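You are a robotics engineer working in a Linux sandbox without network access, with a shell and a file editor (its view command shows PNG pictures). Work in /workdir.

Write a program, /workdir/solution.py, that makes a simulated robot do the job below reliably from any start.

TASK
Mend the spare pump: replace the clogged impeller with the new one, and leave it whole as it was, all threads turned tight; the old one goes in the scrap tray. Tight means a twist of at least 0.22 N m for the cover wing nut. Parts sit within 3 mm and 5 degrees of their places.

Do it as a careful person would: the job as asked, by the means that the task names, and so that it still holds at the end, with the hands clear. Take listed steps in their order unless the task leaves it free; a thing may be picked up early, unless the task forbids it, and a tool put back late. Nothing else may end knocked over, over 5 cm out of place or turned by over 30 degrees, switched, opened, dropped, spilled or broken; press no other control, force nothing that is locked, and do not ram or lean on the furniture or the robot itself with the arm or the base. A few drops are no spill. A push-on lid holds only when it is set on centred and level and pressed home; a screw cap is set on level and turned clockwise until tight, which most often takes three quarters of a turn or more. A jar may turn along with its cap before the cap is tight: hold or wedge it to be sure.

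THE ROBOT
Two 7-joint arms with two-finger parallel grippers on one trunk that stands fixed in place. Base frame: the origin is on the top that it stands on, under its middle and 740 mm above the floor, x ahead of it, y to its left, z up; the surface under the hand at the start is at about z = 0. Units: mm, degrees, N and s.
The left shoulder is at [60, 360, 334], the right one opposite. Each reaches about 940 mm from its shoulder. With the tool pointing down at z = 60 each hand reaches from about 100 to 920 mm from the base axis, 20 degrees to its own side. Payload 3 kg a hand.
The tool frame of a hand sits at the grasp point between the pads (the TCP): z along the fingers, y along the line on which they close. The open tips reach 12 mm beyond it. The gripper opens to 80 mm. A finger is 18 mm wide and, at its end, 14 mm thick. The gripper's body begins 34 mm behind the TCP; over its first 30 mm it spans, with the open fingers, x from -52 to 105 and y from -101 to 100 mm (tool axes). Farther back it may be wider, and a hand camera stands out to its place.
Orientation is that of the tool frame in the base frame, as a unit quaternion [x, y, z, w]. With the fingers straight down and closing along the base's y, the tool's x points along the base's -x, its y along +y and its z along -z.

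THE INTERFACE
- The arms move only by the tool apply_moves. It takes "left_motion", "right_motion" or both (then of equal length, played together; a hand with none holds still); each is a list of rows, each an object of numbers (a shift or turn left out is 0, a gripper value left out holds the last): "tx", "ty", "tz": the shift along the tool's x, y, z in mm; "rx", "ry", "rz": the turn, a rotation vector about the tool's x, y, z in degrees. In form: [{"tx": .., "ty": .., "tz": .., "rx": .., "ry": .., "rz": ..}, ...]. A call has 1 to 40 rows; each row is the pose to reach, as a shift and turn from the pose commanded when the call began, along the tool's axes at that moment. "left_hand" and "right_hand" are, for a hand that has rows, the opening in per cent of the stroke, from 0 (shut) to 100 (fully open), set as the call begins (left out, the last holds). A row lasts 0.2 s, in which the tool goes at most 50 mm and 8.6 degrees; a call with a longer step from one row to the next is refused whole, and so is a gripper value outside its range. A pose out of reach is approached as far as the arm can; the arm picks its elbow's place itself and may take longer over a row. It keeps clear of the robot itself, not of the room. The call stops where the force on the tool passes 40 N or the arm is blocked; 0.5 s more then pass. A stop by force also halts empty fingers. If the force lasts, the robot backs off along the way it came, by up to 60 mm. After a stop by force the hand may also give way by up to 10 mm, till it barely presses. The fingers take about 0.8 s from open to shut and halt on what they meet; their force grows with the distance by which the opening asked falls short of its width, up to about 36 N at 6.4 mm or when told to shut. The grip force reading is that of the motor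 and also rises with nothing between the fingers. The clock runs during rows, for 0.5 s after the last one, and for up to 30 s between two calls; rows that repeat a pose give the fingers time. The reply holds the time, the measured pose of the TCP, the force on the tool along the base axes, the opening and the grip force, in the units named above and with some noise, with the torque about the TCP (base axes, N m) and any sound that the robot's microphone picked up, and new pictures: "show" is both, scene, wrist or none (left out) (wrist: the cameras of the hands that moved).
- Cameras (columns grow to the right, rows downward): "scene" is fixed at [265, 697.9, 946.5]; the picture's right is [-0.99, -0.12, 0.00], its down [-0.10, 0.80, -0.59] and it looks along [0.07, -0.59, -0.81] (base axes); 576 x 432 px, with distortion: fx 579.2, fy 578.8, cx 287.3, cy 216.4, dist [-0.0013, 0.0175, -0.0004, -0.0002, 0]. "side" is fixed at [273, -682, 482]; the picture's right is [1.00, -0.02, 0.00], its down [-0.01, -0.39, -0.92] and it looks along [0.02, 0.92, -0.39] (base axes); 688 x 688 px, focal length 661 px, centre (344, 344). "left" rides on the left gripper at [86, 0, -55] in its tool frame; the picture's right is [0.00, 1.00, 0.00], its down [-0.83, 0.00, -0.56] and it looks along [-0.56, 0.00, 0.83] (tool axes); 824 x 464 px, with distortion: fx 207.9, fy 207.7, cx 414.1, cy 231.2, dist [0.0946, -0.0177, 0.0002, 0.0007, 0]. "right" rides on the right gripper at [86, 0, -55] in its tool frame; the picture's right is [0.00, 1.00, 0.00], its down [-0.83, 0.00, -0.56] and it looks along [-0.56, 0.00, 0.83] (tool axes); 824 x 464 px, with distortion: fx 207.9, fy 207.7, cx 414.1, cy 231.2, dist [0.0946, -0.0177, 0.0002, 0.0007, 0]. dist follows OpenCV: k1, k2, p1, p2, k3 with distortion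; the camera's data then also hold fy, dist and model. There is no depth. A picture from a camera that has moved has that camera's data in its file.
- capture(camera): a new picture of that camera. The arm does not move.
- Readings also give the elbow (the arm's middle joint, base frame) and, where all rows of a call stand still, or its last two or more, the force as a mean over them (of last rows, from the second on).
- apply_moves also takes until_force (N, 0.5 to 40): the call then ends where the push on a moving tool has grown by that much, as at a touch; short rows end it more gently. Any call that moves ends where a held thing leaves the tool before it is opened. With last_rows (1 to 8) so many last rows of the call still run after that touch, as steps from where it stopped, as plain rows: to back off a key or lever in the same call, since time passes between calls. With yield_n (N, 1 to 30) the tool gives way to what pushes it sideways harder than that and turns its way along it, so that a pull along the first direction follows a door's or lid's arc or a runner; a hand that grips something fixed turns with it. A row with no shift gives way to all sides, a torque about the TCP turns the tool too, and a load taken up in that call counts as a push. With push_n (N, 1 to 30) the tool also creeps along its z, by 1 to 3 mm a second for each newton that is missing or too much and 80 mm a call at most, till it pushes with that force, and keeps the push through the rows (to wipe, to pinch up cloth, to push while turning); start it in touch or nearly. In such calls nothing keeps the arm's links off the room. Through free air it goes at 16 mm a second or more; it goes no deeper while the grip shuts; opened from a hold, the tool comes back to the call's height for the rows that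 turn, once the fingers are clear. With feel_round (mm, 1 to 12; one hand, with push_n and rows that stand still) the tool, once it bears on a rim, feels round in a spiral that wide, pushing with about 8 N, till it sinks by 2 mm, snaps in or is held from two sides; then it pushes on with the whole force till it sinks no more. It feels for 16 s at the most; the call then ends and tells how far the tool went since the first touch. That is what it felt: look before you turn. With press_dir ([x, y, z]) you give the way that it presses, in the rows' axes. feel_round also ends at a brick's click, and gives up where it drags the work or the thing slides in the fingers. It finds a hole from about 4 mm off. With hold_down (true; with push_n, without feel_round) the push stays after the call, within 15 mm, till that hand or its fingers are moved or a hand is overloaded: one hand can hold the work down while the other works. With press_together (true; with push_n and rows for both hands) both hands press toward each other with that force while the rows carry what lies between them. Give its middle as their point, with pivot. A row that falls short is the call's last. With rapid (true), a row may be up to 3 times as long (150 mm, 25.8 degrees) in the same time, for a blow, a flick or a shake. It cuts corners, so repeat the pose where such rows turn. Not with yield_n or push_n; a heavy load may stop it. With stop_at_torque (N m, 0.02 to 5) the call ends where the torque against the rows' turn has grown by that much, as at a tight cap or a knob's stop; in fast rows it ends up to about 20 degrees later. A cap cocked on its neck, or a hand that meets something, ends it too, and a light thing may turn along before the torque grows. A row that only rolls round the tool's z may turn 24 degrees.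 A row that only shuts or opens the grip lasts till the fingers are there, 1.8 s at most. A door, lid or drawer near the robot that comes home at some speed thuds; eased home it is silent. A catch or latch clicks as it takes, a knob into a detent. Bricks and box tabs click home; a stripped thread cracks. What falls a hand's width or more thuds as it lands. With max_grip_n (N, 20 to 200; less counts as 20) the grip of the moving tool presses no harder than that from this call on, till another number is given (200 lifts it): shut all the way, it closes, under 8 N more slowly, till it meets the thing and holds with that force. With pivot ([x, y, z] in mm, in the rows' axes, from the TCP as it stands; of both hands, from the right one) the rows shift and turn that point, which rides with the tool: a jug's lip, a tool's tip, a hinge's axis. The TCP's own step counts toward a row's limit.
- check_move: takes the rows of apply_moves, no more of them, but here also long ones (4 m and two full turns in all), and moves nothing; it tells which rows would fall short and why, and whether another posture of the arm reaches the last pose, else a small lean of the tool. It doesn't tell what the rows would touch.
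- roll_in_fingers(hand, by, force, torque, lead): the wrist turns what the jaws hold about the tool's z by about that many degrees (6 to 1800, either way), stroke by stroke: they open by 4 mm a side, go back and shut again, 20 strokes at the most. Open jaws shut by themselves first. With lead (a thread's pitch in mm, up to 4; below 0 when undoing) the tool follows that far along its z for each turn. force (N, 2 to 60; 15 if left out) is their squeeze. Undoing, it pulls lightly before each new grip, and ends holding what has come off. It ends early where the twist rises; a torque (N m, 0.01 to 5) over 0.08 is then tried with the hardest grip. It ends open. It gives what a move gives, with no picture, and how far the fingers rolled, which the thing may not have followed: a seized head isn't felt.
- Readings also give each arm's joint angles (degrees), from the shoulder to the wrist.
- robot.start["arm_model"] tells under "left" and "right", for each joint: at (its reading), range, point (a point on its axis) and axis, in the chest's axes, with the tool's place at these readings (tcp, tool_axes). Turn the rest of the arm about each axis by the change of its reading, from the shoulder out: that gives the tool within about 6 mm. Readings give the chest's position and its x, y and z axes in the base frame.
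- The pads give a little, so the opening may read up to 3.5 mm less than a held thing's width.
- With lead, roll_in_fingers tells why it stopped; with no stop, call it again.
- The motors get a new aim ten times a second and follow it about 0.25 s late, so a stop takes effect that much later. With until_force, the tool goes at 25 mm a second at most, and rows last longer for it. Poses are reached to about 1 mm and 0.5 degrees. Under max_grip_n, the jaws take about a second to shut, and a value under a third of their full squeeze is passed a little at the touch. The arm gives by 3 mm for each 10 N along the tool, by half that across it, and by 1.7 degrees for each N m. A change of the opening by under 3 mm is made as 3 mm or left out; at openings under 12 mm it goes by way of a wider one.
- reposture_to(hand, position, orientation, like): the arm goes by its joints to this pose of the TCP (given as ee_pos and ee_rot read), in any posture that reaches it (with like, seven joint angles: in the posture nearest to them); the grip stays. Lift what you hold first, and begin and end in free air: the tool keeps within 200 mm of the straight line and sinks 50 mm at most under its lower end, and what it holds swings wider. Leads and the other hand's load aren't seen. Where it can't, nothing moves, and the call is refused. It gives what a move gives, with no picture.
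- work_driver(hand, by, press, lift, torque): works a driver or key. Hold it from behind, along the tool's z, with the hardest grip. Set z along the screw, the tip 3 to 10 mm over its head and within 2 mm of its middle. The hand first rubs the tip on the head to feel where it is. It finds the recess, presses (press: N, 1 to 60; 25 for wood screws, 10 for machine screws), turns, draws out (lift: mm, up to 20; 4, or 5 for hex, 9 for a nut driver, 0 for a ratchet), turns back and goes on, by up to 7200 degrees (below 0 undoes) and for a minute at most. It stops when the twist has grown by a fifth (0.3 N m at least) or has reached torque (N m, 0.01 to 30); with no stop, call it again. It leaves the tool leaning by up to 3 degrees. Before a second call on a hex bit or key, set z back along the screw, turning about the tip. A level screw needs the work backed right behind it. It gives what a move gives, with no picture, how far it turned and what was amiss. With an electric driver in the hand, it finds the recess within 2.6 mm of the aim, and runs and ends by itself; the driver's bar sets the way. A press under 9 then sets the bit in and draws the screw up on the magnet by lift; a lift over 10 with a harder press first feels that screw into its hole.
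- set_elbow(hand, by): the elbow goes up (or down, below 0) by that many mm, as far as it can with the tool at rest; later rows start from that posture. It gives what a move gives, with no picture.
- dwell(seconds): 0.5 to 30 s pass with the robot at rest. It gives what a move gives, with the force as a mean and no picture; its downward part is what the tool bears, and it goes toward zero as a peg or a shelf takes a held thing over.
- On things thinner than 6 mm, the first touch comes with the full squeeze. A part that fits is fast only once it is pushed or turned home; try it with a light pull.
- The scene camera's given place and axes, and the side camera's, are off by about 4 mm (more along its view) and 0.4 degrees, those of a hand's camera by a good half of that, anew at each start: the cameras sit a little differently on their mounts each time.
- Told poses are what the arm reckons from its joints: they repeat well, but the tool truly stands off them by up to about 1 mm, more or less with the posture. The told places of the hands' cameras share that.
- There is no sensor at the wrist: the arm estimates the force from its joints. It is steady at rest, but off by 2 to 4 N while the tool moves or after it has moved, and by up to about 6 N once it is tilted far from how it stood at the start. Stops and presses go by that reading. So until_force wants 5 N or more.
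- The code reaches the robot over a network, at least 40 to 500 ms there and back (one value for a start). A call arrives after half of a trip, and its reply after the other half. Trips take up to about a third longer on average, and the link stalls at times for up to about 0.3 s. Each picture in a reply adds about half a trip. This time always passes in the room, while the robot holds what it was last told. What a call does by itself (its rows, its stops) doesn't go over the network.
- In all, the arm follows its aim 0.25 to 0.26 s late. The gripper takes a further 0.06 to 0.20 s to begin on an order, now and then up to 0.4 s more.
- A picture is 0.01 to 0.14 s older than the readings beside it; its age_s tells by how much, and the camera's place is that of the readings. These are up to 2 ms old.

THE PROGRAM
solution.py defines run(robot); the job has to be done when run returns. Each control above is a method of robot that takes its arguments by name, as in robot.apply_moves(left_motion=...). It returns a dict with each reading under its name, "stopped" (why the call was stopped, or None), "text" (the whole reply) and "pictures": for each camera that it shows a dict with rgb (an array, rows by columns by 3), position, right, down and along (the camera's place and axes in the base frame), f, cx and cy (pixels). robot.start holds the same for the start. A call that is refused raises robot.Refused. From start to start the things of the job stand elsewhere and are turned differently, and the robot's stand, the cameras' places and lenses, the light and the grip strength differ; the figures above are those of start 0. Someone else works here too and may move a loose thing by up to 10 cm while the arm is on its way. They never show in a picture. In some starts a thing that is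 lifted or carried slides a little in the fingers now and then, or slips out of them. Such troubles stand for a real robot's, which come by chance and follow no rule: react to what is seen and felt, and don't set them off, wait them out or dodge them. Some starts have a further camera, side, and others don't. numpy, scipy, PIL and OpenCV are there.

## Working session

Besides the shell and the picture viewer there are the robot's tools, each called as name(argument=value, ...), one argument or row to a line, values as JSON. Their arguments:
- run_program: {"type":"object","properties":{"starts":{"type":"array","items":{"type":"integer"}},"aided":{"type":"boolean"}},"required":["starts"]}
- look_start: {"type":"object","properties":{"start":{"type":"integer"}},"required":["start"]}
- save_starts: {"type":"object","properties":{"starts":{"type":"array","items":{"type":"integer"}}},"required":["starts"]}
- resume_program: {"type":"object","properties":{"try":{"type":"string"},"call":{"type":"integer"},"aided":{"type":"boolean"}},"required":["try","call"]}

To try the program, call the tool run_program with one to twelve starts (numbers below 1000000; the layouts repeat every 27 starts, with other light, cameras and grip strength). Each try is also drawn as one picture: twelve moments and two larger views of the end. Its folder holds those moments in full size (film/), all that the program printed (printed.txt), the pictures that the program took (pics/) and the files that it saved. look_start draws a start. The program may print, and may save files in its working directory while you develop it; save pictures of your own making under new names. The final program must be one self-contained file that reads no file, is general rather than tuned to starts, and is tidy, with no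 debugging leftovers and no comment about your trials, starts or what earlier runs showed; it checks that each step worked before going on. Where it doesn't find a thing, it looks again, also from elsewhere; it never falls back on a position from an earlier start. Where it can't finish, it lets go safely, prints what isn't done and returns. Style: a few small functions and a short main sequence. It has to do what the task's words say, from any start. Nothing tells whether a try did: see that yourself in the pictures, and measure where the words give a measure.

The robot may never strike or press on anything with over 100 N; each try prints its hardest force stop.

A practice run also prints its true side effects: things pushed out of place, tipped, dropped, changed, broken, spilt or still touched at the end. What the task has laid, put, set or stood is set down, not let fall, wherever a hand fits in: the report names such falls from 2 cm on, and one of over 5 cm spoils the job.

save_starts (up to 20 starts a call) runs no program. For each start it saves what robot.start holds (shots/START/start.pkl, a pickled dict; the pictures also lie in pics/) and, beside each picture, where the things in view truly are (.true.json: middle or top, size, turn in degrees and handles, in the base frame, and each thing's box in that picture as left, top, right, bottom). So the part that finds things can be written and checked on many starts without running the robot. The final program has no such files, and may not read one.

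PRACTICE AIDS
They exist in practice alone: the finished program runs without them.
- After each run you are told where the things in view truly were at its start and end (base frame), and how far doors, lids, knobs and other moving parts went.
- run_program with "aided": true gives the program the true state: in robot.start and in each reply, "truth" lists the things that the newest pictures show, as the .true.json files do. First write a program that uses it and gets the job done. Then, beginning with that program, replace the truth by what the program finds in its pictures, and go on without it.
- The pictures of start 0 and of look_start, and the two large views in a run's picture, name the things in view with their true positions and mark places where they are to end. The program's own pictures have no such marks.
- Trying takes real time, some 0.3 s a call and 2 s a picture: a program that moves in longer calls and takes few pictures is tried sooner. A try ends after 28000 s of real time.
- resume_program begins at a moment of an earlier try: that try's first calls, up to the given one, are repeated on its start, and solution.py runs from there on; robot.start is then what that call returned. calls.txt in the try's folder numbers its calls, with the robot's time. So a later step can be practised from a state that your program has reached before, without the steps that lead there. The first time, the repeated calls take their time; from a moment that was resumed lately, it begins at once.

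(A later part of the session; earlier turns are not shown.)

run_program(
  starts=[301,302,303,304,305,306],
  aided=true,
)

```text
start 301: the program ran to its end; ended at 1579 s after 1365 calls; force stops 0; side effects: sp old was dropped, not set down; picture: runs/055_start301/film.png
truly, at the start (base frame, mm): new impeller middle [218.0, 48.0, 15.0], turned -136.0 degrees; pump cover middle [245.0, 200.0, 106.0], turned -90.0 degrees; shaft cap middle [245.0, 200.0, 105.0], turned -90.0 degrees; cover wing nut middle [245.0, 268.0, 105.0], turned -90.0 degrees; cover wing nut middle [245.0, 132.0, 105.0], turned -90.0 degrees; scrap top [345.0, -30.0, 4.0], turned -90.0 degrees; pump leaflet middle [577.0, 207.0, 133.0], turned -75.0 degrees; scrap tray middle [345.0, -30.0, 14.0], turned -90.0 degrees
truly, at the end (base frame, mm): new impeller middle [364.0, -3.0, 23.0], turned 46.0 degrees; pump cover middle [540.0, -259.0, 26.0], turned -90.0 degrees; shaft cap middle [185.0, -127.0, 8.0], turned -26.0 degrees; cover wing nut middle [460.0, -159.0, 11.0], turned 91.0 degrees; cover wing nut middle [440.0, -259.0, 11.0], turned -90.0 degrees; clogged impeller middle [244.0, -134.0, 25.0], turned 153.0 degrees; scrap top [348.0, -25.0, 4.0], turned -78.0 degrees; scrap tray middle [348.0, -25.0, 14.0], turned -78.0 degrees; spare pump body middle [258.0, 200.0, 53.0], turned -90.0 degrees; penlight middle [184.0, -171.0, 11.0], turned -9.0 degrees; pump leaflet middle [577.0, 207.0, 133.0], turned -75.0 degrees; grease tub middle [30.0, -120.0, 35.0], turned -86.0 degrees
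Trouble: the new impeller is nowhere to be seen
Trouble: the new impeller is nowhere to be seen
Trouble: the new impeller is nowhere to be seen
GAVE UP new impeller 1

start 302: the program ran to its end; ended at 1681 s after 1458 calls; force stops 0; side effects: none; picture: runs/055_start302/film.png
truly, at the start (base frame, mm): new impeller middle [239.0, 53.0, 15.0], turned 13.0 degrees; pump cover middle [295.0, 200.0, 106.0], turned -90.0 degrees; shaft cap middle [295.0, 200.0, 105.0], turned -90.0 degrees; cover wing nut middle [295.0, 268.0, 105.0], turned -90.0 degrees; cover wing nut middle [295.0, 132.0, 105.0], turned -90.0 degrees; scrap top [409.0, -72.0, 4.0], turned -106.0 degrees; scrap tray middle [409.0, -72.0, 14.0], turned -106.0 degrees; pump leaflet middle [532.0, 278.0, 133.0], turned -94.0 degrees
truly, at the end (base frame, mm): new impeller middle [361.0, -88.0, 19.0], turned 150.0 degrees; pump cover middle [460.0, -260.0, 26.0], turned -90.0 degrees; shaft cap middle [231.0, 110.0, 10.0], turned 74.0 degrees; cover wing nut middle [279.0, -20.0, 11.0], turned 90.0 degrees; cover wing nut middle [581.0, -119.0, 11.0], turned -88.0 degrees; clogged impeller middle [195.0, 18.0, 15.0], turned -80.0 degrees; scrap top [389.0, -71.0, 4.0], turned -114.0 degrees; scrap tray middle [389.0, -71.0, 14.0], turned -114.0 degrees; penlight middle [240.0, -160.0, 11.0], turned 1.0 degrees; spare pump body middle [308.0, 200.0, 53.0], turned -90.0 degrees; grease tub middle [80.0, -120.0, 35.0], turned -86.0 degrees; pump leaflet middle [533.0, 279.0, 133.0], turned -94.0 degrees
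Trouble: the new impeller is nowhere to be seen
Trouble: the new impeller is nowhere to be seen
Trouble: a part slipped out of the fingers
GAVE UP new impeller 1
Trouble: stopped in row 1 (right hand): the force on the tool changed by as much as was asked; the commanded pose now lies on the row's line, as far along as the tool got
Trouble: stopped in row 1 (right hand): the force on the tool changed by as much as was asked; the commanded pose now lies on the row's line, as far along as the tool got
Trouble: something lies where the cover is to be set down
Trouble: the cover is not where it was
Trouble: stopped in row 1 (right hand): the force on the tool changed by as much as was asked; the commanded pose now lies on the row's line, as far along as the tool got

start 303: the program ran to its end; ended at 2071 s after 1712 calls; force stops 0; side effects: sp old was dropped, not set down; picture: runs/055_start303/film.png
truly, at the start (base frame, mm): new impeller middle [248.0, 4.0, 15.0], turned -107.0 degrees; pump cover middle [295.0, 200.0, 106.0], turned -90.0 degrees; shaft cap middle [295.0, 200.0, 105.0], turned -90.0 degrees; cover wing nut middle [295.0, 268.0, 105.0], turned -90.0 degrees; cover wing nut middle [295.0, 132.0, 105.0], turned -90.0 degrees; scrap top [472.0, -35.0, 4.0], turned -76.0 degrees; pump leaflet middle [579.0, 325.0, 133.0], turned -92.0 degrees; scrap tray middle [472.0, -35.0, 14.0], turned -76.0 degrees; spare pump body middle [308.0, 200.0, 53.0], turned -90.0 degrees
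truly, at the end (base frame, mm): new impeller middle [441.0, -26.0, 19.0], turned -52.0 degrees; pump cover middle [200.0, 22.0, 26.0], turned -90.0 degrees; shaft cap middle [608.0, -131.0, 10.0], turned -53.0 degrees; cover wing nut middle [320.0, -59.0, 11.0], turned 91.0 degrees; cover wing nut middle [340.0, 0.0, 11.0], turned -149.0 degrees; clogged impeller middle [475.0, -150.0, 15.0], turned -66.0 degrees; scrap top [463.0, -31.0, 4.0], turned -78.0 degrees; scrap tray middle [463.0, -31.0, 14.0], turned -78.0 degrees; spare pump body middle [308.0, 200.0, 53.0], turned -90.0 degrees; penlight middle [240.0, -160.0, 11.0], turned 1.0 degrees; pump leaflet middle [579.0, 326.0, 133.0], turned -93.0 degrees
Trouble: the new impeller doesn't come off
Trouble: the new impeller is nowhere to be seen
Trouble: the new impeller is not where it was
Trouble: the new impeller is not where it was
GAVE UP new impeller 1
Trouble: a part slipped out of the fingers
Trouble: a part slipped out of the fingers

start 304: the program ran to its end; ended at 1300 s after 1368 calls; force stops 0; side effects: none; picture: runs/055_start304/film.png
truly, at the start (base frame, mm): new impeller middle [119.0, -11.0, 15.0], turned -34.0 degrees; pump cover middle [195.0, 200.0, 106.0], turned -90.0 degrees; shaft cap middle [195.0, 200.0, 105.0], turned -90.0 degrees; cover wing nut middle [195.0, 268.0, 105.0], turned -90.0 degrees; cover wing nut middle [195.0, 132.0, 105.0], turned -90.0 degrees; scrap top [272.0, 10.0, 4.0], turned -96.0 degrees; pump leaflet middle [557.0, 267.0, 133.0], turned -79.0 degrees; scrap tray middle [272.0, 10.0, 14.0], turned -96.0 degrees
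truly, at the end (base frame, mm): new impeller middle [321.0, -140.0, 15.0], turned 53.0 degrees; pump cover middle [540.0, -200.0, 26.0], turned -90.0 degrees; shaft cap middle [195.0, 200.0, 105.0], turned -90.0 degrees; cover wing nut middle [400.0, -121.0, 11.0], turned -90.0 degrees; cover wing nut middle [480.0, -120.0, 11.0], turned -90.0 degrees; clogged impeller middle [195.0, 200.0, 81.0], turned -90.0 degrees; scrap top [255.0, 13.0, 4.0], turned -99.0 degrees; scrap tray middle [255.0, 13.0, 14.0], turned -99.0 degrees; spare pump body middle [208.0, 200.0, 53.0], turned -90.0 degrees; penlight middle [140.0, -160.0, 11.0], turned 1.0 degrees; grease tub middle [-20.0, -120.0, 35.0], turned -86.0 degrees; pump leaflet middle [557.0, 267.0, 133.0], turned -79.0 degrees

start 305: the program ran to its end; ended at 1873 s after 1656 calls; force stops 0; side effects: sp old was dropped, not set down; picture: runs/055_start305/film.png
truly, at the start (base frame, mm): new impeller middle [237.0, 45.0, 15.0], turned 10.0 degrees; pump cover middle [295.0, 200.0, 106.0], turned -90.0 degrees; shaft cap middle [295.0, 200.0, 105.0], turned -90.0 degrees; cover wing nut middle [295.0, 268.0, 105.0], turned -90.0 degrees; cover wing nut middle [295.0, 132.0, 105.0], turned -90.0 degrees; scrap top [403.0, -17.0, 4.0], turned -86.0 degrees; pump leaflet middle [604.0, 201.0, 133.0], turned -91.0 degrees; scrap tray middle [403.0, -17.0, 14.0], turned -86.0 degrees; spare pump body middle [308.0, 200.0, 53.0], turned -90.0 degrees
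truly, at the end (base frame, mm): new impeller middle [546.0, -42.0, 18.0], turned -48.0 degrees; pump cover middle [461.0, -339.0, 26.0], turned -90.0 degrees; shaft cap middle [745.0, -414.0, 10.0], turned -96.0 degrees; cover wing nut middle [420.0, -180.0, 11.0], turned -88.0 degrees; cover wing nut middle [164.0, -38.0, 11.0], turned -131.0 degrees; clogged impeller middle [491.0, -15.0, 18.0], turned 168.0 degrees; scrap top [289.0, -8.0, 4.0], turned -96.0 degrees; scrap tray middle [289.0, -8.0, 14.0], turned -96.0 degrees; penlight middle [240.0, -160.0, 11.0], turned 1.0 degrees; spare pump body middle [308.0, 200.0, 53.0], turned -90.0 degrees; grease tub middle [80.0, -120.0, 35.0], turned -86.0 degrees; pump leaflet middle [607.0, 203.0, 133.0], turned -90.0 degrees
Trouble: the new impeller is nowhere to be seen
Trouble: the new impeller is nowhere to be seen
Trouble: the new impeller is nowhere to be seen
GAVE UP new impeller 3

start 306: the program ran to its end; ended at 1210 s after 1178 calls; force stops 0; side effects: none; picture: runs/055_start306/film.png
truly, at the start (base frame, mm): new impeller middle [114.0, -15.0, 15.0], turned 76.0 degrees; pump cover middle [245.0, 150.0, 106.0], turned -90.0 degrees; shaft cap middle [245.0, 150.0, 105.0], turned -90.0 degrees; cover wing nut middle [245.0, 218.0, 105.0], turned -90.0 degrees; cover wing nut middle [245.0, 82.0, 105.0], turned -90.0 degrees; scrap top [382.0, -68.0, 4.0], turned -70.0 degrees; pump leaflet middle [518.0, 257.0, 133.0], turned -87.0 degrees; scrap tray middle [382.0, -68.0, 14.0], turned -70.0 degrees
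truly, at the end (base frame, mm): new impeller middle [314.0, -49.0, 22.0], turned -85.0 degrees; pump cover middle [540.0, -160.0, 26.0], turned -90.0 degrees; shaft cap middle [245.0, 150.0, 105.0], turned -90.0 degrees; cover wing nut middle [421.0, -220.0, 11.0], turned 91.0 degrees; cover wing nut middle [240.0, -60.0, 11.0], turned -150.0 degrees; clogged impeller middle [244.0, 150.0, 81.0], turned -92.0 degrees; scrap top [363.0, -77.0, 4.0], turned -68.0 degrees; scrap tray middle [363.0, -77.0, 14.0], turned -68.0 degrees; penlight middle [190.0, -210.0, 11.0], turned 1.0 degrees; spare pump body middle [258.0, 150.0, 53.0], turned -90.0 degrees; pump leaflet middle [526.0, 260.0, 133.0], turned -85.0 degrees; grease tub middle [30.0, -170.0, 35.0], turned -86.0 degrees
Trouble: the new impeller doesn't come off
Trouble: the new impeller doesn't come off
Trouble: the new impeller doesn't come off
GAVE UP new impeller 0
Trouble: a part slipped out of the fingers
Trouble: a part slipped out of the fingers
```

```bash
cd /workdir && ls && ls dev && ls runs 2>/dev/null | tail -5; cat lg.sh; cat build.sh
```

```text
build.sh
cap.sh
dev
dr.py
dr.sh
e1.py
e2.py
e3.py
e4.py
lg.sh
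mv.sh
pics
roommap.py
runs
shots
show.sh
solution.py
src
start0
sub.py
t1.py
t10.py
t11.py
t12.py
t13.py
t14.py
t15.py
t16.py
t17.py
t18.py
t19.py
t2.py
t20.py
t21.py
t22.py
t23.py
t24.py
t25.py
t26.py
t27.py
t3.py
t4.py
t5.py
t6.py
t7.py
t8.py
t9.py
tools.py
ts.sh
tw.py
v
vt.py
drop.py
e1.py
e10.py
e11.py
e12.py
e13.py
e14.py
e15.py
e16.py
e17.py
e2.py
e3.py
e4.py
e5.py
e6.py
e7.py
e8.py
e9.py
hook.py
lib0.py
rim.py
shapes.py
short.py
solution_032.py
solution_038.py
solution_047.py
src_022
src_024
src_027
src_031
src_032
src_035
src_036
src_038
src_047
toss.py
vis.py
055_start302
055_start303
055_start304
055_start305
055_start306
#!/bin/bash
# lg.sh run from to : compact log
awk -v a=${2:-0} -v b=${3:-99999} '/^#/{n=substr($1,2)+0} n>=a&&n<=b' runs/$1/log.txt | sed -E "s/ t=0\.[0-9]//; s/ tilt=0(\.[0-9])?( |$)/ /g; s/\(right hand\)|\(left hand\)//; s/stopped in row/row/; s/, /,/g; s/ +/ /g" | cut -c1-${W:-170}
#!/bin/bash
cd /workdir; cat src/a_vision.py src/b_parts.py src/c_arm.py src/d_job.py > solution.py
[ "$1" = final ] || cat dev/hook.py "$@" >> solution.py
python3 -c "import ast;ast.parse(open('solution.py').read())" && wc -l solution.py
```

```bash
cd /workdir && cat src/a_vision.py src/b_parts.py
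```

```text
"""Mends the spare pump: takes it apart, swaps the impeller and builds it up again.

Every part is a small solid model whose edges are fitted to the pictures of a hand camera.
Lengths are in mm and angles in degrees, in the base frame; a yaw turns anticlockwise seen from above.
"""
from contextlib import suppress
from functools import cached_property

import cv2
import numpy as np
from scipy import ndimage
from scipy.spatial.transform import Rotation


# ---------------------------------------------------------------- solids

def spin(vector):
    """The rotation matrix of a rotation vector."""
    return Rotation.from_rotvec(vector, degrees=True).as_matrix()


def turn(yaw):
    return spin([0, 0, yaw])


def attitude(yaw, lean=0):
    """Axes of a hand that leans round the line on which its fingers close."""
    return turn(yaw) @ spin([0, lean, 0])


def up(z):
    return np.array([0.0, 0.0, z])


def fold(angle, near, period):
    """The angle, shifted by whole periods to lie nearest to another."""
    return near + (angle - near + period / 2) % period - period / 2


def grid(*ranges):
    """All combinations of the values, along a last axis."""
    return np.stack(np.meshgrid(*ranges, indexing='ij'), -1).astype(float)


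def line(a, b):
    """Points along a straight edge."""
    return np.linspace(a, b, int(np.clip(np.linalg.norm(b - a) / 2, 1, 25)) + 1)


class Tube:
    """Upright cylinder, hollow if it has a bore. Only sharp solids have edges to look for."""

    def __init__(self, radius, z0, z1, bore=0.0, at=(0, 0), sharp=True):
        self.radius, self.z0, self.z1, self.bore, self.sharp = radius, z0, z1, bore, sharp
        self.at = np.array([*at, 0.0])

    def holds(self, points, margin):
        r = np.hypot(points[..., 0] - self.at[0], points[..., 1] - self.at[1])
        return ((r < self.radius + margin) & (r >= self.bore - margin * (self.bore > 0))
                & (points[..., 2] > self.z0 - margin) & (points[..., 2] < self.z1 + margin))

    def edges(self, eye):
        curves = []
        for r in filter(None, (self.radius, self.bore)):
            a = np.linspace(0, 2 * np.pi, int(np.clip(3 * r, 20, 90)))
            curves += [self.at + up(z) + r * np.c_[np.cos(a), np.sin(a), 0 * a] for z in (self.z0, self.z1)]
        x, y, _ = eye - self.at
        if np.hypot(x, y) > 1.2 * self.radius:
            for a in np.arctan2(y, x) + np.arccos(self.radius / np.hypot(x, y)) * np.array([-1, 1]):
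                foot = self.at + self.radius * np.array([np.cos(a), np.sin(a), 0])
                curves.append(line(foot + up(self.z0), foot + up(self.z1)))
        return curves


class Plate:
    """Convex outline (x, z; anticlockwise), thickened along y and turned about the origin."""

    def __init__(self, outline, y, yaw=0, sharp=True):
        self.outline, self.y, self.axes, self.sharp = np.array(outline, float), sorted(y), turn(yaw), sharp
        sides = np.roll(self.outline, -1, 0) - self.outline
        self.out = sides[:, ::-1] * [1, -1] / np.linalg.norm(sides, axis=1, keepdims=True)

    def holds(self, points, margin):
        p = points @ self.axes
        inside = (p[..., 1] > self.y[0] - margin) & (p[..., 1] < self.y[1] + margin)
        inside[inside] = (p[inside][:, ::2] @ self.out.T < (self.outline * self.out).sum(1) + margin).all(1)
        return inside

    def edges(self, eye):
        front, back = (np.insert(self.outline, 1, y, axis=1) @ self.axes.T for y in self.y)
        pairs = [*zip(front, back), *zip(front, np.roll(front, 1, 0)), *zip(back, np.roll(back, 1, 0))]
        return [line(a, b) for a, b in pairs]


def box(x, y, z, yaw=0, sharp=True):
    return Plate([(x[0], z[0]), (x[1], z[0]), (x[1], z[1]), (x[0], z[1])], y, yaw, sharp)


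class Thing:
    """Solids at a pose."""

    def __init__(self, shape, pos=(0, 0, 0), axes=np.eye(3)):
        self.shape, self.pos, self.axes = shape, np.array(pos, float), axes

    @property
    def yaw(self):
        return np.degrees(np.arctan2(self.axes[1, 0], self.axes[0, 0]))

    @property
    def tilt(self):
        return np.degrees(np.arccos(np.clip(self.axes[2, 2], -1, 1)))

    def world(self, points):
        return points @ self.axes.T + self.pos

    def local(self, points):
        return (points - self.pos) @ self.axes

    def holds(self, points, margin=0.0):
        """Which points lie inside the thing, or within the margin round it."""
        local = self.local(points)
        return np.any([solid.holds(local, margin) for solid in self.shape], 0)

    def outline(self):
        """Points along all its edges, seen or not."""
        return self.world(np.vstack([curve for solid in self.shape if solid.sharp for curve in solid.edges(up(1))]))

    def edges(self, view, others):
        """Middles and directions of the pieces of edge that the view can see, in the thing's frame."""
        points, ways = [], []
        for solid in filter(lambda s: s.sharp, self.shape):
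            curves = solid.edges(self.local(view.eye))
            middle = np.vstack([(c[1:] + c[:-1]) / 2 for c in curves])
            way = np.vstack([np.diff(c, axis=0) for c in curves])
            free = ~np.any([s.holds(middle, 0.3) & (s is not solid) for s in self.shape], 0)
            points.append(middle[free])
            ways.append(way[free] / np.linalg.norm(way[free], axis=1, keepdims=True))
        points, ways = np.vstack(points), np.vstack(ways)
        world = self.world(points)
        rays = world[:, None] + (view.eye - world)[:, None] * np.linspace(0.06, 0.9, 50)[:, None] ** 2
        keep = view.sees(world) & ~self.holds(rays, -0.25).any(1)
        for other in (view.hand, *others):
            keep[keep] = ~other.holds(rays[keep], 1.0).any(1)
        return points[keep], ways[keep]


def fingers(gap):
    """The fingers at an opening, in the hand's frame: upright at the grasp point, with the camera toward -x."""
    return [box((-10, 10), (side * (gap / 2 + inner), side * (gap / 2 + outer)), z) for side in (1, -1)
            for inner, outer, z in ((0, 15, (-12, 8)), (0, 22, (8, 18)), (4, 29, (18, 34)))]


PALM = [box((-32, 32), (-102, 102), (34, 150))]
BRACKETS = [box((-108, -32), (-18, 18), (34, 110)), box((32, 54), (-30, 30), (40, 110))]


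# ---------------------------------------------------------------- seeing

def sample(image, uv):
    """The image's values at these pixel places, and 0 outside it."""
    flat = uv.reshape(-1, 2).astype(np.float32)
    values = cv2.remap(image, np.resize(flat, (len(flat) // 1000 + 1, 1000, 2)), None, cv2.INTER_LINEAR)
    return values.reshape(-1, *image.shape[2:])[:len(flat)].reshape(uv.shape[:-1] + image.shape[2:])


class Camera:
    """What is learnt about a hand camera: how far it sits off its told pose, and how it shows the bench."""

    def __init__(self):
        self.mount, self.wood = np.zeros(6), None


class View:
    """A picture from a hand camera, with the hand as it stood."""

    def __init__(self, picture, camera, hand):
        self.picture, self.camera, self.hand = picture, camera, hand
        self.told = np.array([picture[k] for k in ('right', 'down', 'along')])
        self.image = cv2.GaussianBlur(picture['rgb'].astype(np.float32) / 255, (0, 0), 0.6)
        if camera.wood is None:
            bench = grid(range(100, 500, 10), range(-350, 350, 10), [0])
            camera.wood = np.median(sample(self.image, self.project(bench[self.sees(bench)])), 0)

    @property
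    def eye(self):
        return self.picture['position'] + self.camera.mount[:3] @ self.told

    def local(self, points):
        return (points - self.eye) @ (spin(self.camera.mount[3:]) @ self.told).T

    def project(self, points):
        """The pixel places of points, through the lens."""
        p, lens = self.local(points), self.picture
        x, y = (p[..., k] / np.maximum(p[..., 2], 1) for k in (0, 1))
        k1, k2, p1, p2, k3 = lens['dist']
        r2 = np.minimum(x * x + y * y, 4.5)
        gain = 1 + r2 * (k1 + r2 * (k2 + r2 * k3))
        return np.stack([lens['cx'] + lens['f'] * (x * gain + 2 * p1 * x * y + p2 * (r2 + 2 * x * x)),
                         lens['cy'] + lens['fy'] * (y * gain + 2 * p2 * x * y + p1 * (r2 + 2 * y * y))], -1)

    def sees(self, points):
        uv = self.project(points)
        return ((uv > 4) & (uv < np.array(self.image.shape[1::-1]) - 5)).all(-1) & (self.local(points)[..., 2] > 20)

    @cached_property
    def colours(self):
        """Masks of the colours that matter, judged against the bench's wood."""
        red, light, blue = np.moveaxis(np.log((self.image + 0.02) / (self.camera.wood + 0.02)), -1, 0)
        red, blue = red - light, blue - light
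        rough = cv2.blur(np.abs(light - cv2.blur(light, (7, 7))), (9, 9)) > 0.04
        masks = {'wood': (np.abs(red) < 0.11) & (np.abs(blue) < 0.12) & (light > -0.9) & (light < 0.35),
                 'teal': (red < -0.3) & (blue > 0.1), 'red': red > 0.35, 'brass': (blue < -0.14) & (red < 0.3),
                 'black': (light < -0.7) & (blue > 0.13) & (red > -0.32),
                 'mud': (red > 0.02) & (red < 0.25) & (np.abs(blue) < 0.14) & rough}
        return {name: mask.astype(np.float32) for name, mask in masks.items()}

    @cached_property
    def unhidden(self):
        """Mask of all that the hand itself doesn't hide."""
        mask = np.ones(self.image.shape[:2], np.float32)
        for solid in self.hand.shape:
            points = Thing([solid], self.hand.pos, self.hand.axes).outline()
            uv = self.project(points[self.local(points)[:, 2] > 20])
            cv2.fillConvexPoly(mask, cv2.convexHull(uv.astype(np.int32)), 0)
        return cv2.erode(mask, np.ones((9, 9)))

    def shows(self, colour, points):
        """For each point: whether it shows the colour, and whether it is in sight at all."""
        uv = self.project(points)
        seen = sample(self.unhidden, uv) * (self.local(points)[..., 2] > 20)
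        return sample(self.colours[colour], uv) * seen, seen


def normals(view, points, ways):
    """The directions in the picture across pieces of edge."""
    along = view.project(points + 0.5 * ways) - view.project(points)
    return along[:, ::-1] * [1, -1] / (np.linalg.norm(along, axis=1, keepdims=True) + 1e-9)


def slide(thing, view, others, span):
    """Shifts the thing over its top to where its edges meet the strongest ones in the picture."""
    points, ways = thing.edges(view, others)
    if len(points):
        points, shifts = thing.world(points), grid(*[np.linspace(-span, span, 19)] * 2, [0]).reshape(-1, 3)
        uv, normal = view.project(points + shifts[:, None]), normals(view, points, ways @ thing.axes.T)
        slope = np.linalg.norm(sample(view.image, uv + normal) - sample(view.image, uv - normal), axis=-1)
        thing.pos = thing.pos + shifts[np.sqrt(slope).mean(1).argmax()]


def match(view, points, ways, reach):
    """For each piece of edge: where the picture has an edge near it, across which way, and how clear."""
    uv, normal = view.project(points), normals(view, points, ways)
    along = normal[:, ::-1] * [-1, 1]
    steps = np.arange(-2 * reach - 1.5, 2 * reach + 1.6, 0.5)
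    strip = uv[:, None] + steps[:, None] * normal[:, None]
    profile = sum(sample(view.image, strip + k * along[:, None]) for k in (-1, 0, 1)) / 3
    slope = np.linalg.norm(profile[:, 2:] - profile[:, :-2], axis=-1)
    left, mid, right = slope[:, :-2], slope[:, 1:-1], slope[:, 2:]
    merit = np.sqrt(mid) * ((mid >= left) & (mid > right)) * np.exp(-0.5 * (steps[2:-2] / reach) ** 2)
    best = np.arange(len(uv)), merit.argmax(1)
    bend = np.minimum(left[best] - 2 * mid[best] + right[best], -1e-6)
    offset = steps[2:-2][best[1]] + 0.25 * np.clip((left[best] - right[best]) / bend, -1, 1)
    clear = np.clip((mid[best] / np.sqrt(profile.mean((1, 2)) + 1e-3) - 0.012) / 0.04, 0, 1) * (merit[best] > 0)
    return uv + offset[:, None] * normal, normal, clear


def fit(thing, views, slack, others=(), frame=np.eye(3), reaches=(4, 2, 1.2, 1), calibrate=False):
    """Moves the thing till its edges lie on those in the views, and returns the share of them that do.

    slack tells how freely it shifts along and turns about the axes of the frame; up to 0.1 it is only play,
    which counts for the score and is then taken back.
    """
    pos, axes, camera = thing.pos, thing.axes, views[0].camera
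    x = np.r_[np.zeros(6), camera.mount if calibrate else []]
    sigma = np.maximum(np.r_[slack, 2.5, 2.5, 5, 0.25, 0.25, 0.25][:len(x)], 0.003)

    def place(x):
        thing.pos, thing.axes = pos + frame @ x[:3], spin(frame @ x[3:6]) @ axes
        if calibrate:
            camera.mount = x[6:]

    def misses(x):
        place(x)
        return np.concatenate([((v.project(thing.world(p)) - uv) * normal).sum(1) for v, p, uv, normal, _ in found])

    for reach in reaches:
        place(x)
        pieces = [(view, *thing.edges(view, others)) for view in views]
        found = [(v, p, *match(v, thing.world(p), w @ thing.axes.T, reach)) for v, p, w in pieces if len(p) > 8]
        if not found:
            return 0.0
        clear = np.concatenate([f[-1] for f in found])
        for scale in (1.0, 0.5, 0.5):
            miss = misses(x)
            weight = np.sqrt(clear / (1 + (miss / (scale * reach)) ** 2))
            slopes = np.array([(misses(x + 0.01 * e) - miss) / 0.01 for e in np.eye(len(x))]).T
            x = x - np.linalg.lstsq(np.vstack([slopes * weight[:, None], np.diag(1 / sigma)]),
                                    np.r_[miss * weight, x / sigma], rcond=None)[0]
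    score = np.mean(clear * (np.abs(misses(x)) < 1.0))
    place(x * (sigma > 0.1))
    return score


def blobs(views, part, count=4):
    """The likeliest places on the bench for a part: patches of its colour and size with wood round them."""
    points = grid(np.arange(-40, 680, 2.5), np.arange(-640, 640, 2.5), [part.level])[:, :, 0]
    shown, seen = np.sum([view.shows(part.colour, points) for view in views], 0)
    share = shown / np.maximum(seen, 1)
    wood = np.max([view.shows('wood', points)[0] for view in views], 0)
    size = part.radius / 2.5
    heat = ndimage.gaussian_filter(share, 0.55 * size) - ndimage.gaussian_filter(share, 1.25 * size)
    peaks = heat == ndimage.maximum_filter(heat, int(2 * size) + 3)
    heat *= ndimage.gaussian_filter(wood, 1.5 * size + 8) ** 2
    peaks &= heat > 0.015
    return points[peaks][np.argsort(-heat[peaks])[:count]] - up(part.level)


def footprint(view, colour, place, height):
    """Middle, yaw and sides (the long one first) of a box of this colour and height at a place."""
    points = place + grid(range(-130, 131, 2), range(-130, 131, 2), [0])[:, :, 0]
    foot, top = (ndimage.binary_fill_holes(view.shows(colour, points + up(z))[0] > 0.5) for z in (0, height))
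    labels = ndimage.label(foot & top)[0]
    (x, y), sides, yaw = cv2.minAreaRect(points[labels == labels[65, 65]][:, :2].astype(np.float32))
    return np.array([x, y, 0]), yaw + 90 * (sides[1] > sides[0]), np.sort(sides)[::-1]


class Room:
    """Whatever stands on the bench: all space through which no view has seen the wood or the red tray."""
    CELL, CORNER, SIZE = 6, np.array([-60, -660, 9]), np.array([135, 221, 24])

    def __init__(self):
        self.cells = self.CORNER + self.CELL * grid(*map(range, self.SIZE))
        self.filled = np.ones(self.SIZE, bool)
        self.on_bench, self.from_tall = np.ones(self.SIZE[1], bool), np.zeros(self.SIZE[:2])

    def carve(self, view):
        """Frees the cells behind which the view shows the bench or the tray."""
        cells = self.cells[self.filled]
        self.filled[self.filled] = view.shows('wood', cells)[0] + view.shows('red', cells)[0] < 0.7

    def survey(self, pump):
        """Takes any wide thing ahead of the robot, but for the pump, to be tall and to lean back."""
        foot, places = ndimage.binary_closing(self.filled[..., 0], iterations=2), self.cells[:, :, 0, :2]
        self.on_bench = ndimage.binary_opening(~foot, np.ones((20, 10))).any(0)
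        foot &= self.on_bench & (places[..., 0] > 300) & (np.linalg.norm(places - pump.pos[:2], axis=-1) > 110)
        tall = np.logical_or.accumulate(ndimage.binary_opening(foot, np.ones((10, 10))), 0)
        tall[-1] = True
        self.from_tall = ndimage.distance_transform_edt(~tall)

    def read(self, field, points):
        index = np.moveaxis((points - self.CORNER) / self.CELL, -1, 0)
        return self.CELL * ndimage.map_coordinates(field, index[:field.ndim], order=1, mode='nearest')

    def is_low(self, start, end):
        """Whether these ways of the hand keep away from all that is taller than the pump."""
        return self.read(self.from_tall, np.linspace(start, end, 12)).min(0) > 125

    def distances(self, things, spare):
        """A function that tells how far points lie from all that stands there, with these things and but for one.

        Filled cells that are high up count only over or near something that stands on the bench.
        """
        filled, low = ndimage.binary_opening(self.filled, np.ones((2, 2, 1))), self.cells[..., 2] < 75
        filled &= low | ndimage.binary_dilation(filled[..., 0] & self.on_bench, iterations=8)[..., None]
        filled = ndimage.binary_propagation(filled & low, mask=filled)
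        filled[self.from_tall < 2] = True
        if spare.host == 'bench':
            filled[np.linalg.norm(self.cells[:, :, 0, :2] - spare.pos[:2], axis=-1) < spare.radius + 12] = False
        for thing in things:
            index = np.round((thing.outline() - self.CORNER) / self.CELL).astype(int)
            filled[tuple(np.clip(index, 0, self.SIZE - 1).T)] = True
        filled = np.logical_or.accumulate(filled[..., ::-1], 2)[..., ::-1]
        field = ndimage.distance_transform_edt(~filled) - ndimage.distance_transform_edt(filled) - 0.5
        return lambda points: self.read(field, points)


# ---------------------------------------------------------------- the things of the job

def cover_shape(z):
    lugs = [box((-11.9, 11.9), (50, 81.4), (z + 6, z + 14), yaw) for yaw in (0, 180)]
    return [Tube(55.75, z + 6, z + 14), Tube(18.9, z + 14, z + 51, 14.2)] + lugs


CASING = [Tube(55.75, 55, 86, 42.7), Tube(50, 4, 66, sharp=False), box((-73.8, 73.8), (-73.8, 73.8), (0, 7))] + [
    solid for yaw in (0, 180) for solid in (box((-11.1, 11.1), (50, 78.5), (71, 86), yaw),
                                            box((50, 105), (-15, 15), (57, 87), yaw, sharp=False),
                                            box((45, 72), (-24, 24), (15, 50), yaw, sharp=False))]
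OPEN_PUMP = CASING + [Tube(4.9, 66, 104.3), Tube(3.9, 86, 104.1, at=(0, 68)), Tube(3.9, 86, 104.1, at=(0, -68))]
CLOSED_PUMP = CASING + cover_shape(80)
WING = [(6.5, 0), (8, 0), (19.1, 13.4), (19.1, 18.3), (17.1, 22), (11, 22), (6.5, 11)]
NUT = [Tube(8.4, 0, 10.7, 4.1), Plate(WING, (-1.9, 1.9)), Plate(WING, (-1.9, 1.9), 180)]
IMPELLER = [Tube(35.9, 0, 3), Tube(10.9, 3, 29.9, 5.3)] + [
    box((10, 34.9), (-5.35, -2.85), (3, 11.6), yaw) for yaw in range(0, 360, 60)]
TRAY = [box((-long, long), (wide - 3, wide), (0, 27.5), yaw + half)
        for long, wide, yaw in ((74.5, 59.5, 0), (59.5, 74.5, 90)) for half in (0, 180)]


class Part(Thing):
    """A thing to be found: a patch of colour of some radius at some level, alike after a turn by its period.

    It is gripped at a height over its foot, where it has a width, and the snug opening just clears it.
    On the pump its foot lies at its seat. Its host is the pump, 'bench' or 'hand', or None while it is lost.
    """

    def __init__(self, name, shape, colour, radius, level, period, grip=0, width=0, snug=0, seat=(0, 0, 0)):
        super().__init__(shape)
        self.name, self.colour, self.radius, self.level, self.period = name, colour, radius, level, period
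        self.grip, self.width, self.snug, self.seat = grip, width, snug, np.array(seat, float)
        self.host = None

    @property
    def opening(self):
        """How wide the fingers open round the part: there is little room on the pump."""
        return self.snug if isinstance(self.host, Part) else max(self.snug, 48)

    def hold(self, axes):
        """Where a hand with these axes has to be to grip the part, standing or fallen."""
        fallen = np.r_[self.world(up(11))[:2], self.outline()[:, 2].min() + self.grip - 1]
        hub = self.world(up(self.grip)) if self.tilt < 45 else fallen
        return hub + up(8 * abs(axes[2, 0]) - 6) + 6 * axes[:, 2]


def by_its_hole(cap, view, before):
    """The cap's ends differ only by the hole in its foot: its pose or the reverse, whichever the view shows."""
    ends = cap, Thing(cap.shape, cap.world(up(cap.shape[0].z1)), cap.axes @ spin([180, 0, 0]))
    near, far = sorted(ends, key=lambda end: end.local(view.eye)[2])
    if near.local(view.eye)[2] > -0.45 * np.linalg.norm(view.eye - near.pos):
        return max(ends, key=lambda end: end.axes[:, 2] @ before.axes[:, 2])
    ring = np.array([turn(angle)[:, 0] for angle in range(0, 360, 30)])
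    middle, rim = (sample(view.image, view.project(near.world(r * ring))).mean() for r in (2.5, 7.7))
    return near if middle < 0.8 * rim else far
```

```bash
cd /workdir && cat src/c_arm.py
```

```text
# ---------------------------------------------------------------- moving

FLIP = np.diag([-1.0, 1.0, -1.0])  # between the hand's upright frame and the tool frame
LOW, HIGH = 180, 300  # heights at which the hand passes over the pump, and over tall things
PLAIN = [50, 6, 0, 102, 0, 72, -40]  # joint angles of the working arm at home, over the bench
STOWED = [-125, 30, 0, 85, 0, 65, 0]  # joint angles of the arm that isn't needed


class Trouble(Exception):
    """A step didn't work."""


class Arm:
    """Moves are reckoned from the measured pose, so that each one makes up for what the last fell short."""

    def __init__(self, robot, side):
        self.robot, self.side, self.state, self.camera = robot, side, robot.start, Camera()
        self.inward = 90 if side == 'right' else -90  # the hand's yaw in the middle of the wrist's range
        self.axes, self.heard = self.hand.axes, ''
        self.shoulder = np.array([60, -360 * np.sign(self.inward), 0])
        self.home = np.array([440, 90 * np.sign(self.inward), 400]), turn(self.inward)

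    def read(self, name):
        return np.array(self.state[f'{self.side}_{name}'], float)

    @property
    def hand(self):
        axes = Rotation.from_quat(self.read('ee_rot')).as_matrix() @ FLIP
        return Thing(fingers(self.read('finger_gap')) + PALM, self.read('ee_pos'), axes)

    @property
    def wound(self):
        """Whether the upper arm has swivelled far, which costs reach and shifts the hand off its told pose."""
        return abs(self.read('joint angles')[2]) > 35

    def outward(self, place):
        """The level direction from the shoulder to a place."""
        way = (place - self.shoulder) * [1, 1, 0]
        return way / np.linalg.norm(way)

    def over(self, place, height):
        """The point at a height over a place, drawn in toward the shoulder where it would be out of reach."""
        excess = np.linalg.norm((place - self.shoulder)[:2]) - np.interp(height, (LOW, HIGH + 60), (800, 740))
        return np.r_[place[:2], height] - max(excess, 0) * self.outward(place)

    def angles(self, axes):
        """Lean and yaw of an orientation, with the yaw counted as the wrist can turn."""
        lean = np.cross(up(1), axes[:, 2])
        lean *= Thing([], axes=axes).tilt / max(np.linalg.norm(lean), 1e-9)
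        return lean + up(fold(Thing([], axes=spin(-lean) @ axes).yaw, self.inward, 360))

    def rows(self, poses):
        """Shifts and turns in the tool's axes that lead through the poses; turns count on past a half circle."""
        hand, rows = self.hand, [np.zeros(6)]
        for pos, axes in poses:
            swing = Rotation.from_matrix(hand.axes.T @ axes).as_rotvec(degrees=True) @ FLIP
            if np.linalg.norm(swing - rows[-1][3:]) > 180:
                swing *= 1 - 360 / np.linalg.norm(swing)
            rows.append(np.r_[hand.local(pos) @ FLIP, swing])
        return rows[1:]

    def path(self, start, end, step=40):
        """Poses along the straight way between two, a row apart."""
        a, b = (np.r_[pos, self.angles(axes)] for pos, axes in (start, end))
        count = int(max(np.linalg.norm((b - a)[:3]) / step, np.linalg.norm((b - a)[3:]) / 8)) + 1
        return [(p[:3], spin([p[3], p[4], 0]) @ turn(p[5])) for p in np.linspace(a, b, count + 1)[1:]]

    def motion(self, rows):
        return {f'{self.side}_motion': [dict(zip(('tx', 'ty', 'tz', 'rx', 'ry', 'rz'), map(float, r))) for r in rows]}

    def reaches(self, *poses):
        """Whether the arm can go through these poses, one after the other."""
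        here = (self.hand.pos, self.hand.axes)
        way = [p for a, b in zip((here, *poses), poses) for p in self.path(a, b, 100)[::-6][::-1]]
        return 'every row' in self.robot.check_move(**self.motion(self.rows(way)))['text']

    def play(self, rows, gap=None, **options):
        """Runs rows in the tool's axes; tells why they were stopped, if they were."""
        if gap is not None:
            options[f'{self.side}_hand'] = float(gap / 0.8)
        self.state = self.robot.apply_moves(**self.motion(rows), **options)
        self.heard += self.state['text'].partition('heard:')[2].partition('\n')[0]
        if 'left the tool' in (self.state['stopped'] or ''):
            raise Trouble('a part slipped out of the fingers')
        return self.state['stopped']

    def go(self, pos, axes=None, within=4.0, gap=None):
        """Goes straight to a pose through free air; down among the things it feels its way."""
        axes = self.axes = self.axes if axes is None else axes
        start, idle = self.hand, self.read('force')
        guard = {'until_force': 12} if pos[2] < min(start.pos[2], LOW) - 10 else {}
        for step in (40, 40, 10, 40, 10):
            way = self.path((self.hand.pos, self.hand.axes), (pos, axes), step)
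            gain = 0.5 if len(way) == 1 and np.linalg.norm(self.hand.pos - pos) < 2 else 1
            if self.play([gain * row for row in self.rows(way[:20] + way[:20][-1:] * (within < 1))], gap, **guard):
                raise Trouble(self.state['stopped'])
            force = self.read('force')
            if min(max(np.linalg.norm(push[:2]), push[2]) for push in (force, force - idle)) > 11:
                self.play(self.rows(self.path((self.hand.pos, self.hand.axes), (start.pos, start.axes))[:2]))
                raise Trouble('the hand has met something on its way')
            if len(way) <= 20 and np.linalg.norm(self.hand.pos - pos) < within:
                return
        if np.linalg.norm(self.hand.pos - pos) > within + 1:
            raise Trouble(f"the {self.side} arm can't reach {np.round(pos)}")

    def push(self, depth, force=6, step=2):
        """Goes down (or up, below 0) till the force has grown by so much; tells whether it did."""
        count = int(min(abs(depth) / step, 39)) + 1
        way = np.r_[up(-depth) @ self.hand.axes @ FLIP, 0, 0, 0]
        return bool(self.play([way * k / count for k in range(1, count + 1)], until_force=force))

    def roll(self, yaw, rise=0.0, rest=0, about=np.zeros(3)):
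        """Turns the hand round its own axis, or round one through a point in its frame."""
        count, self.axes = int(abs(yaw) / 15) + 1, self.axes @ turn(yaw)
        shares = np.minimum(np.arange(1, count + rest + 1) / count, 1)
        return self.play([np.r_[(about - turn(k * yaw) @ about + up(k * rise)) @ FLIP, 0, 0, -k * yaw] for k in shares])

    def snapped(self):
        """Whether the last that was heard of a push fit is that it went home."""
        return self.heard.rfind('snap') > self.heard.rfind('pop')

    def grip(self, gap):
        self.play([np.zeros(6)], gap)

    def look(self):
        self.play([np.zeros(6)], show='wrist')
        return View(self.state['pictures'][self.side], self.camera, self.hand)

    def reposture(self, pos, axes, joints):
        """Goes to a pose by the joints, in the posture nearest to these angles."""
        self.state = self.robot.reposture_to(hand=self.side, position=pos.tolist(), like=list(joints),
                                             orientation=Rotation.from_matrix(axes @ FLIP).as_quat().tolist())
        self.axes = axes

    def unwind(self):
        """Rises to its home and takes up its plain posture there, or farther to its own side, if there is a way."""
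        self.go(self.over(self.hand.pos, 400), within=300)
        if self.reaches(self.home):
            self.go(*self.home)
        for aside in (0, 90, 180, 300):
            with suppress(self.robot.Refused):
                return self.reposture(self.home[0] - [0, aside * np.sign(self.inward), 0], self.home[1], PLAIN)

    def stow(self):
        """Swings the arm out to its own side, away from the work."""
        model = self.robot.start['arm_model'][self.side]
        pos, axes = np.array(model['tcp'], float), np.array(model['tool_axes']).T
        for angle, at, axis, point in list(zip(STOWED, model['at'], model['axis'], model['point']))[::-1]:
            swing = spin(np.array(axis) * (angle - at))
            pos, axes = swing @ (pos - point) + point, swing @ axes
        self.reposture(pos + self.robot.start['chest position'], axes @ FLIP, STOWED)
```

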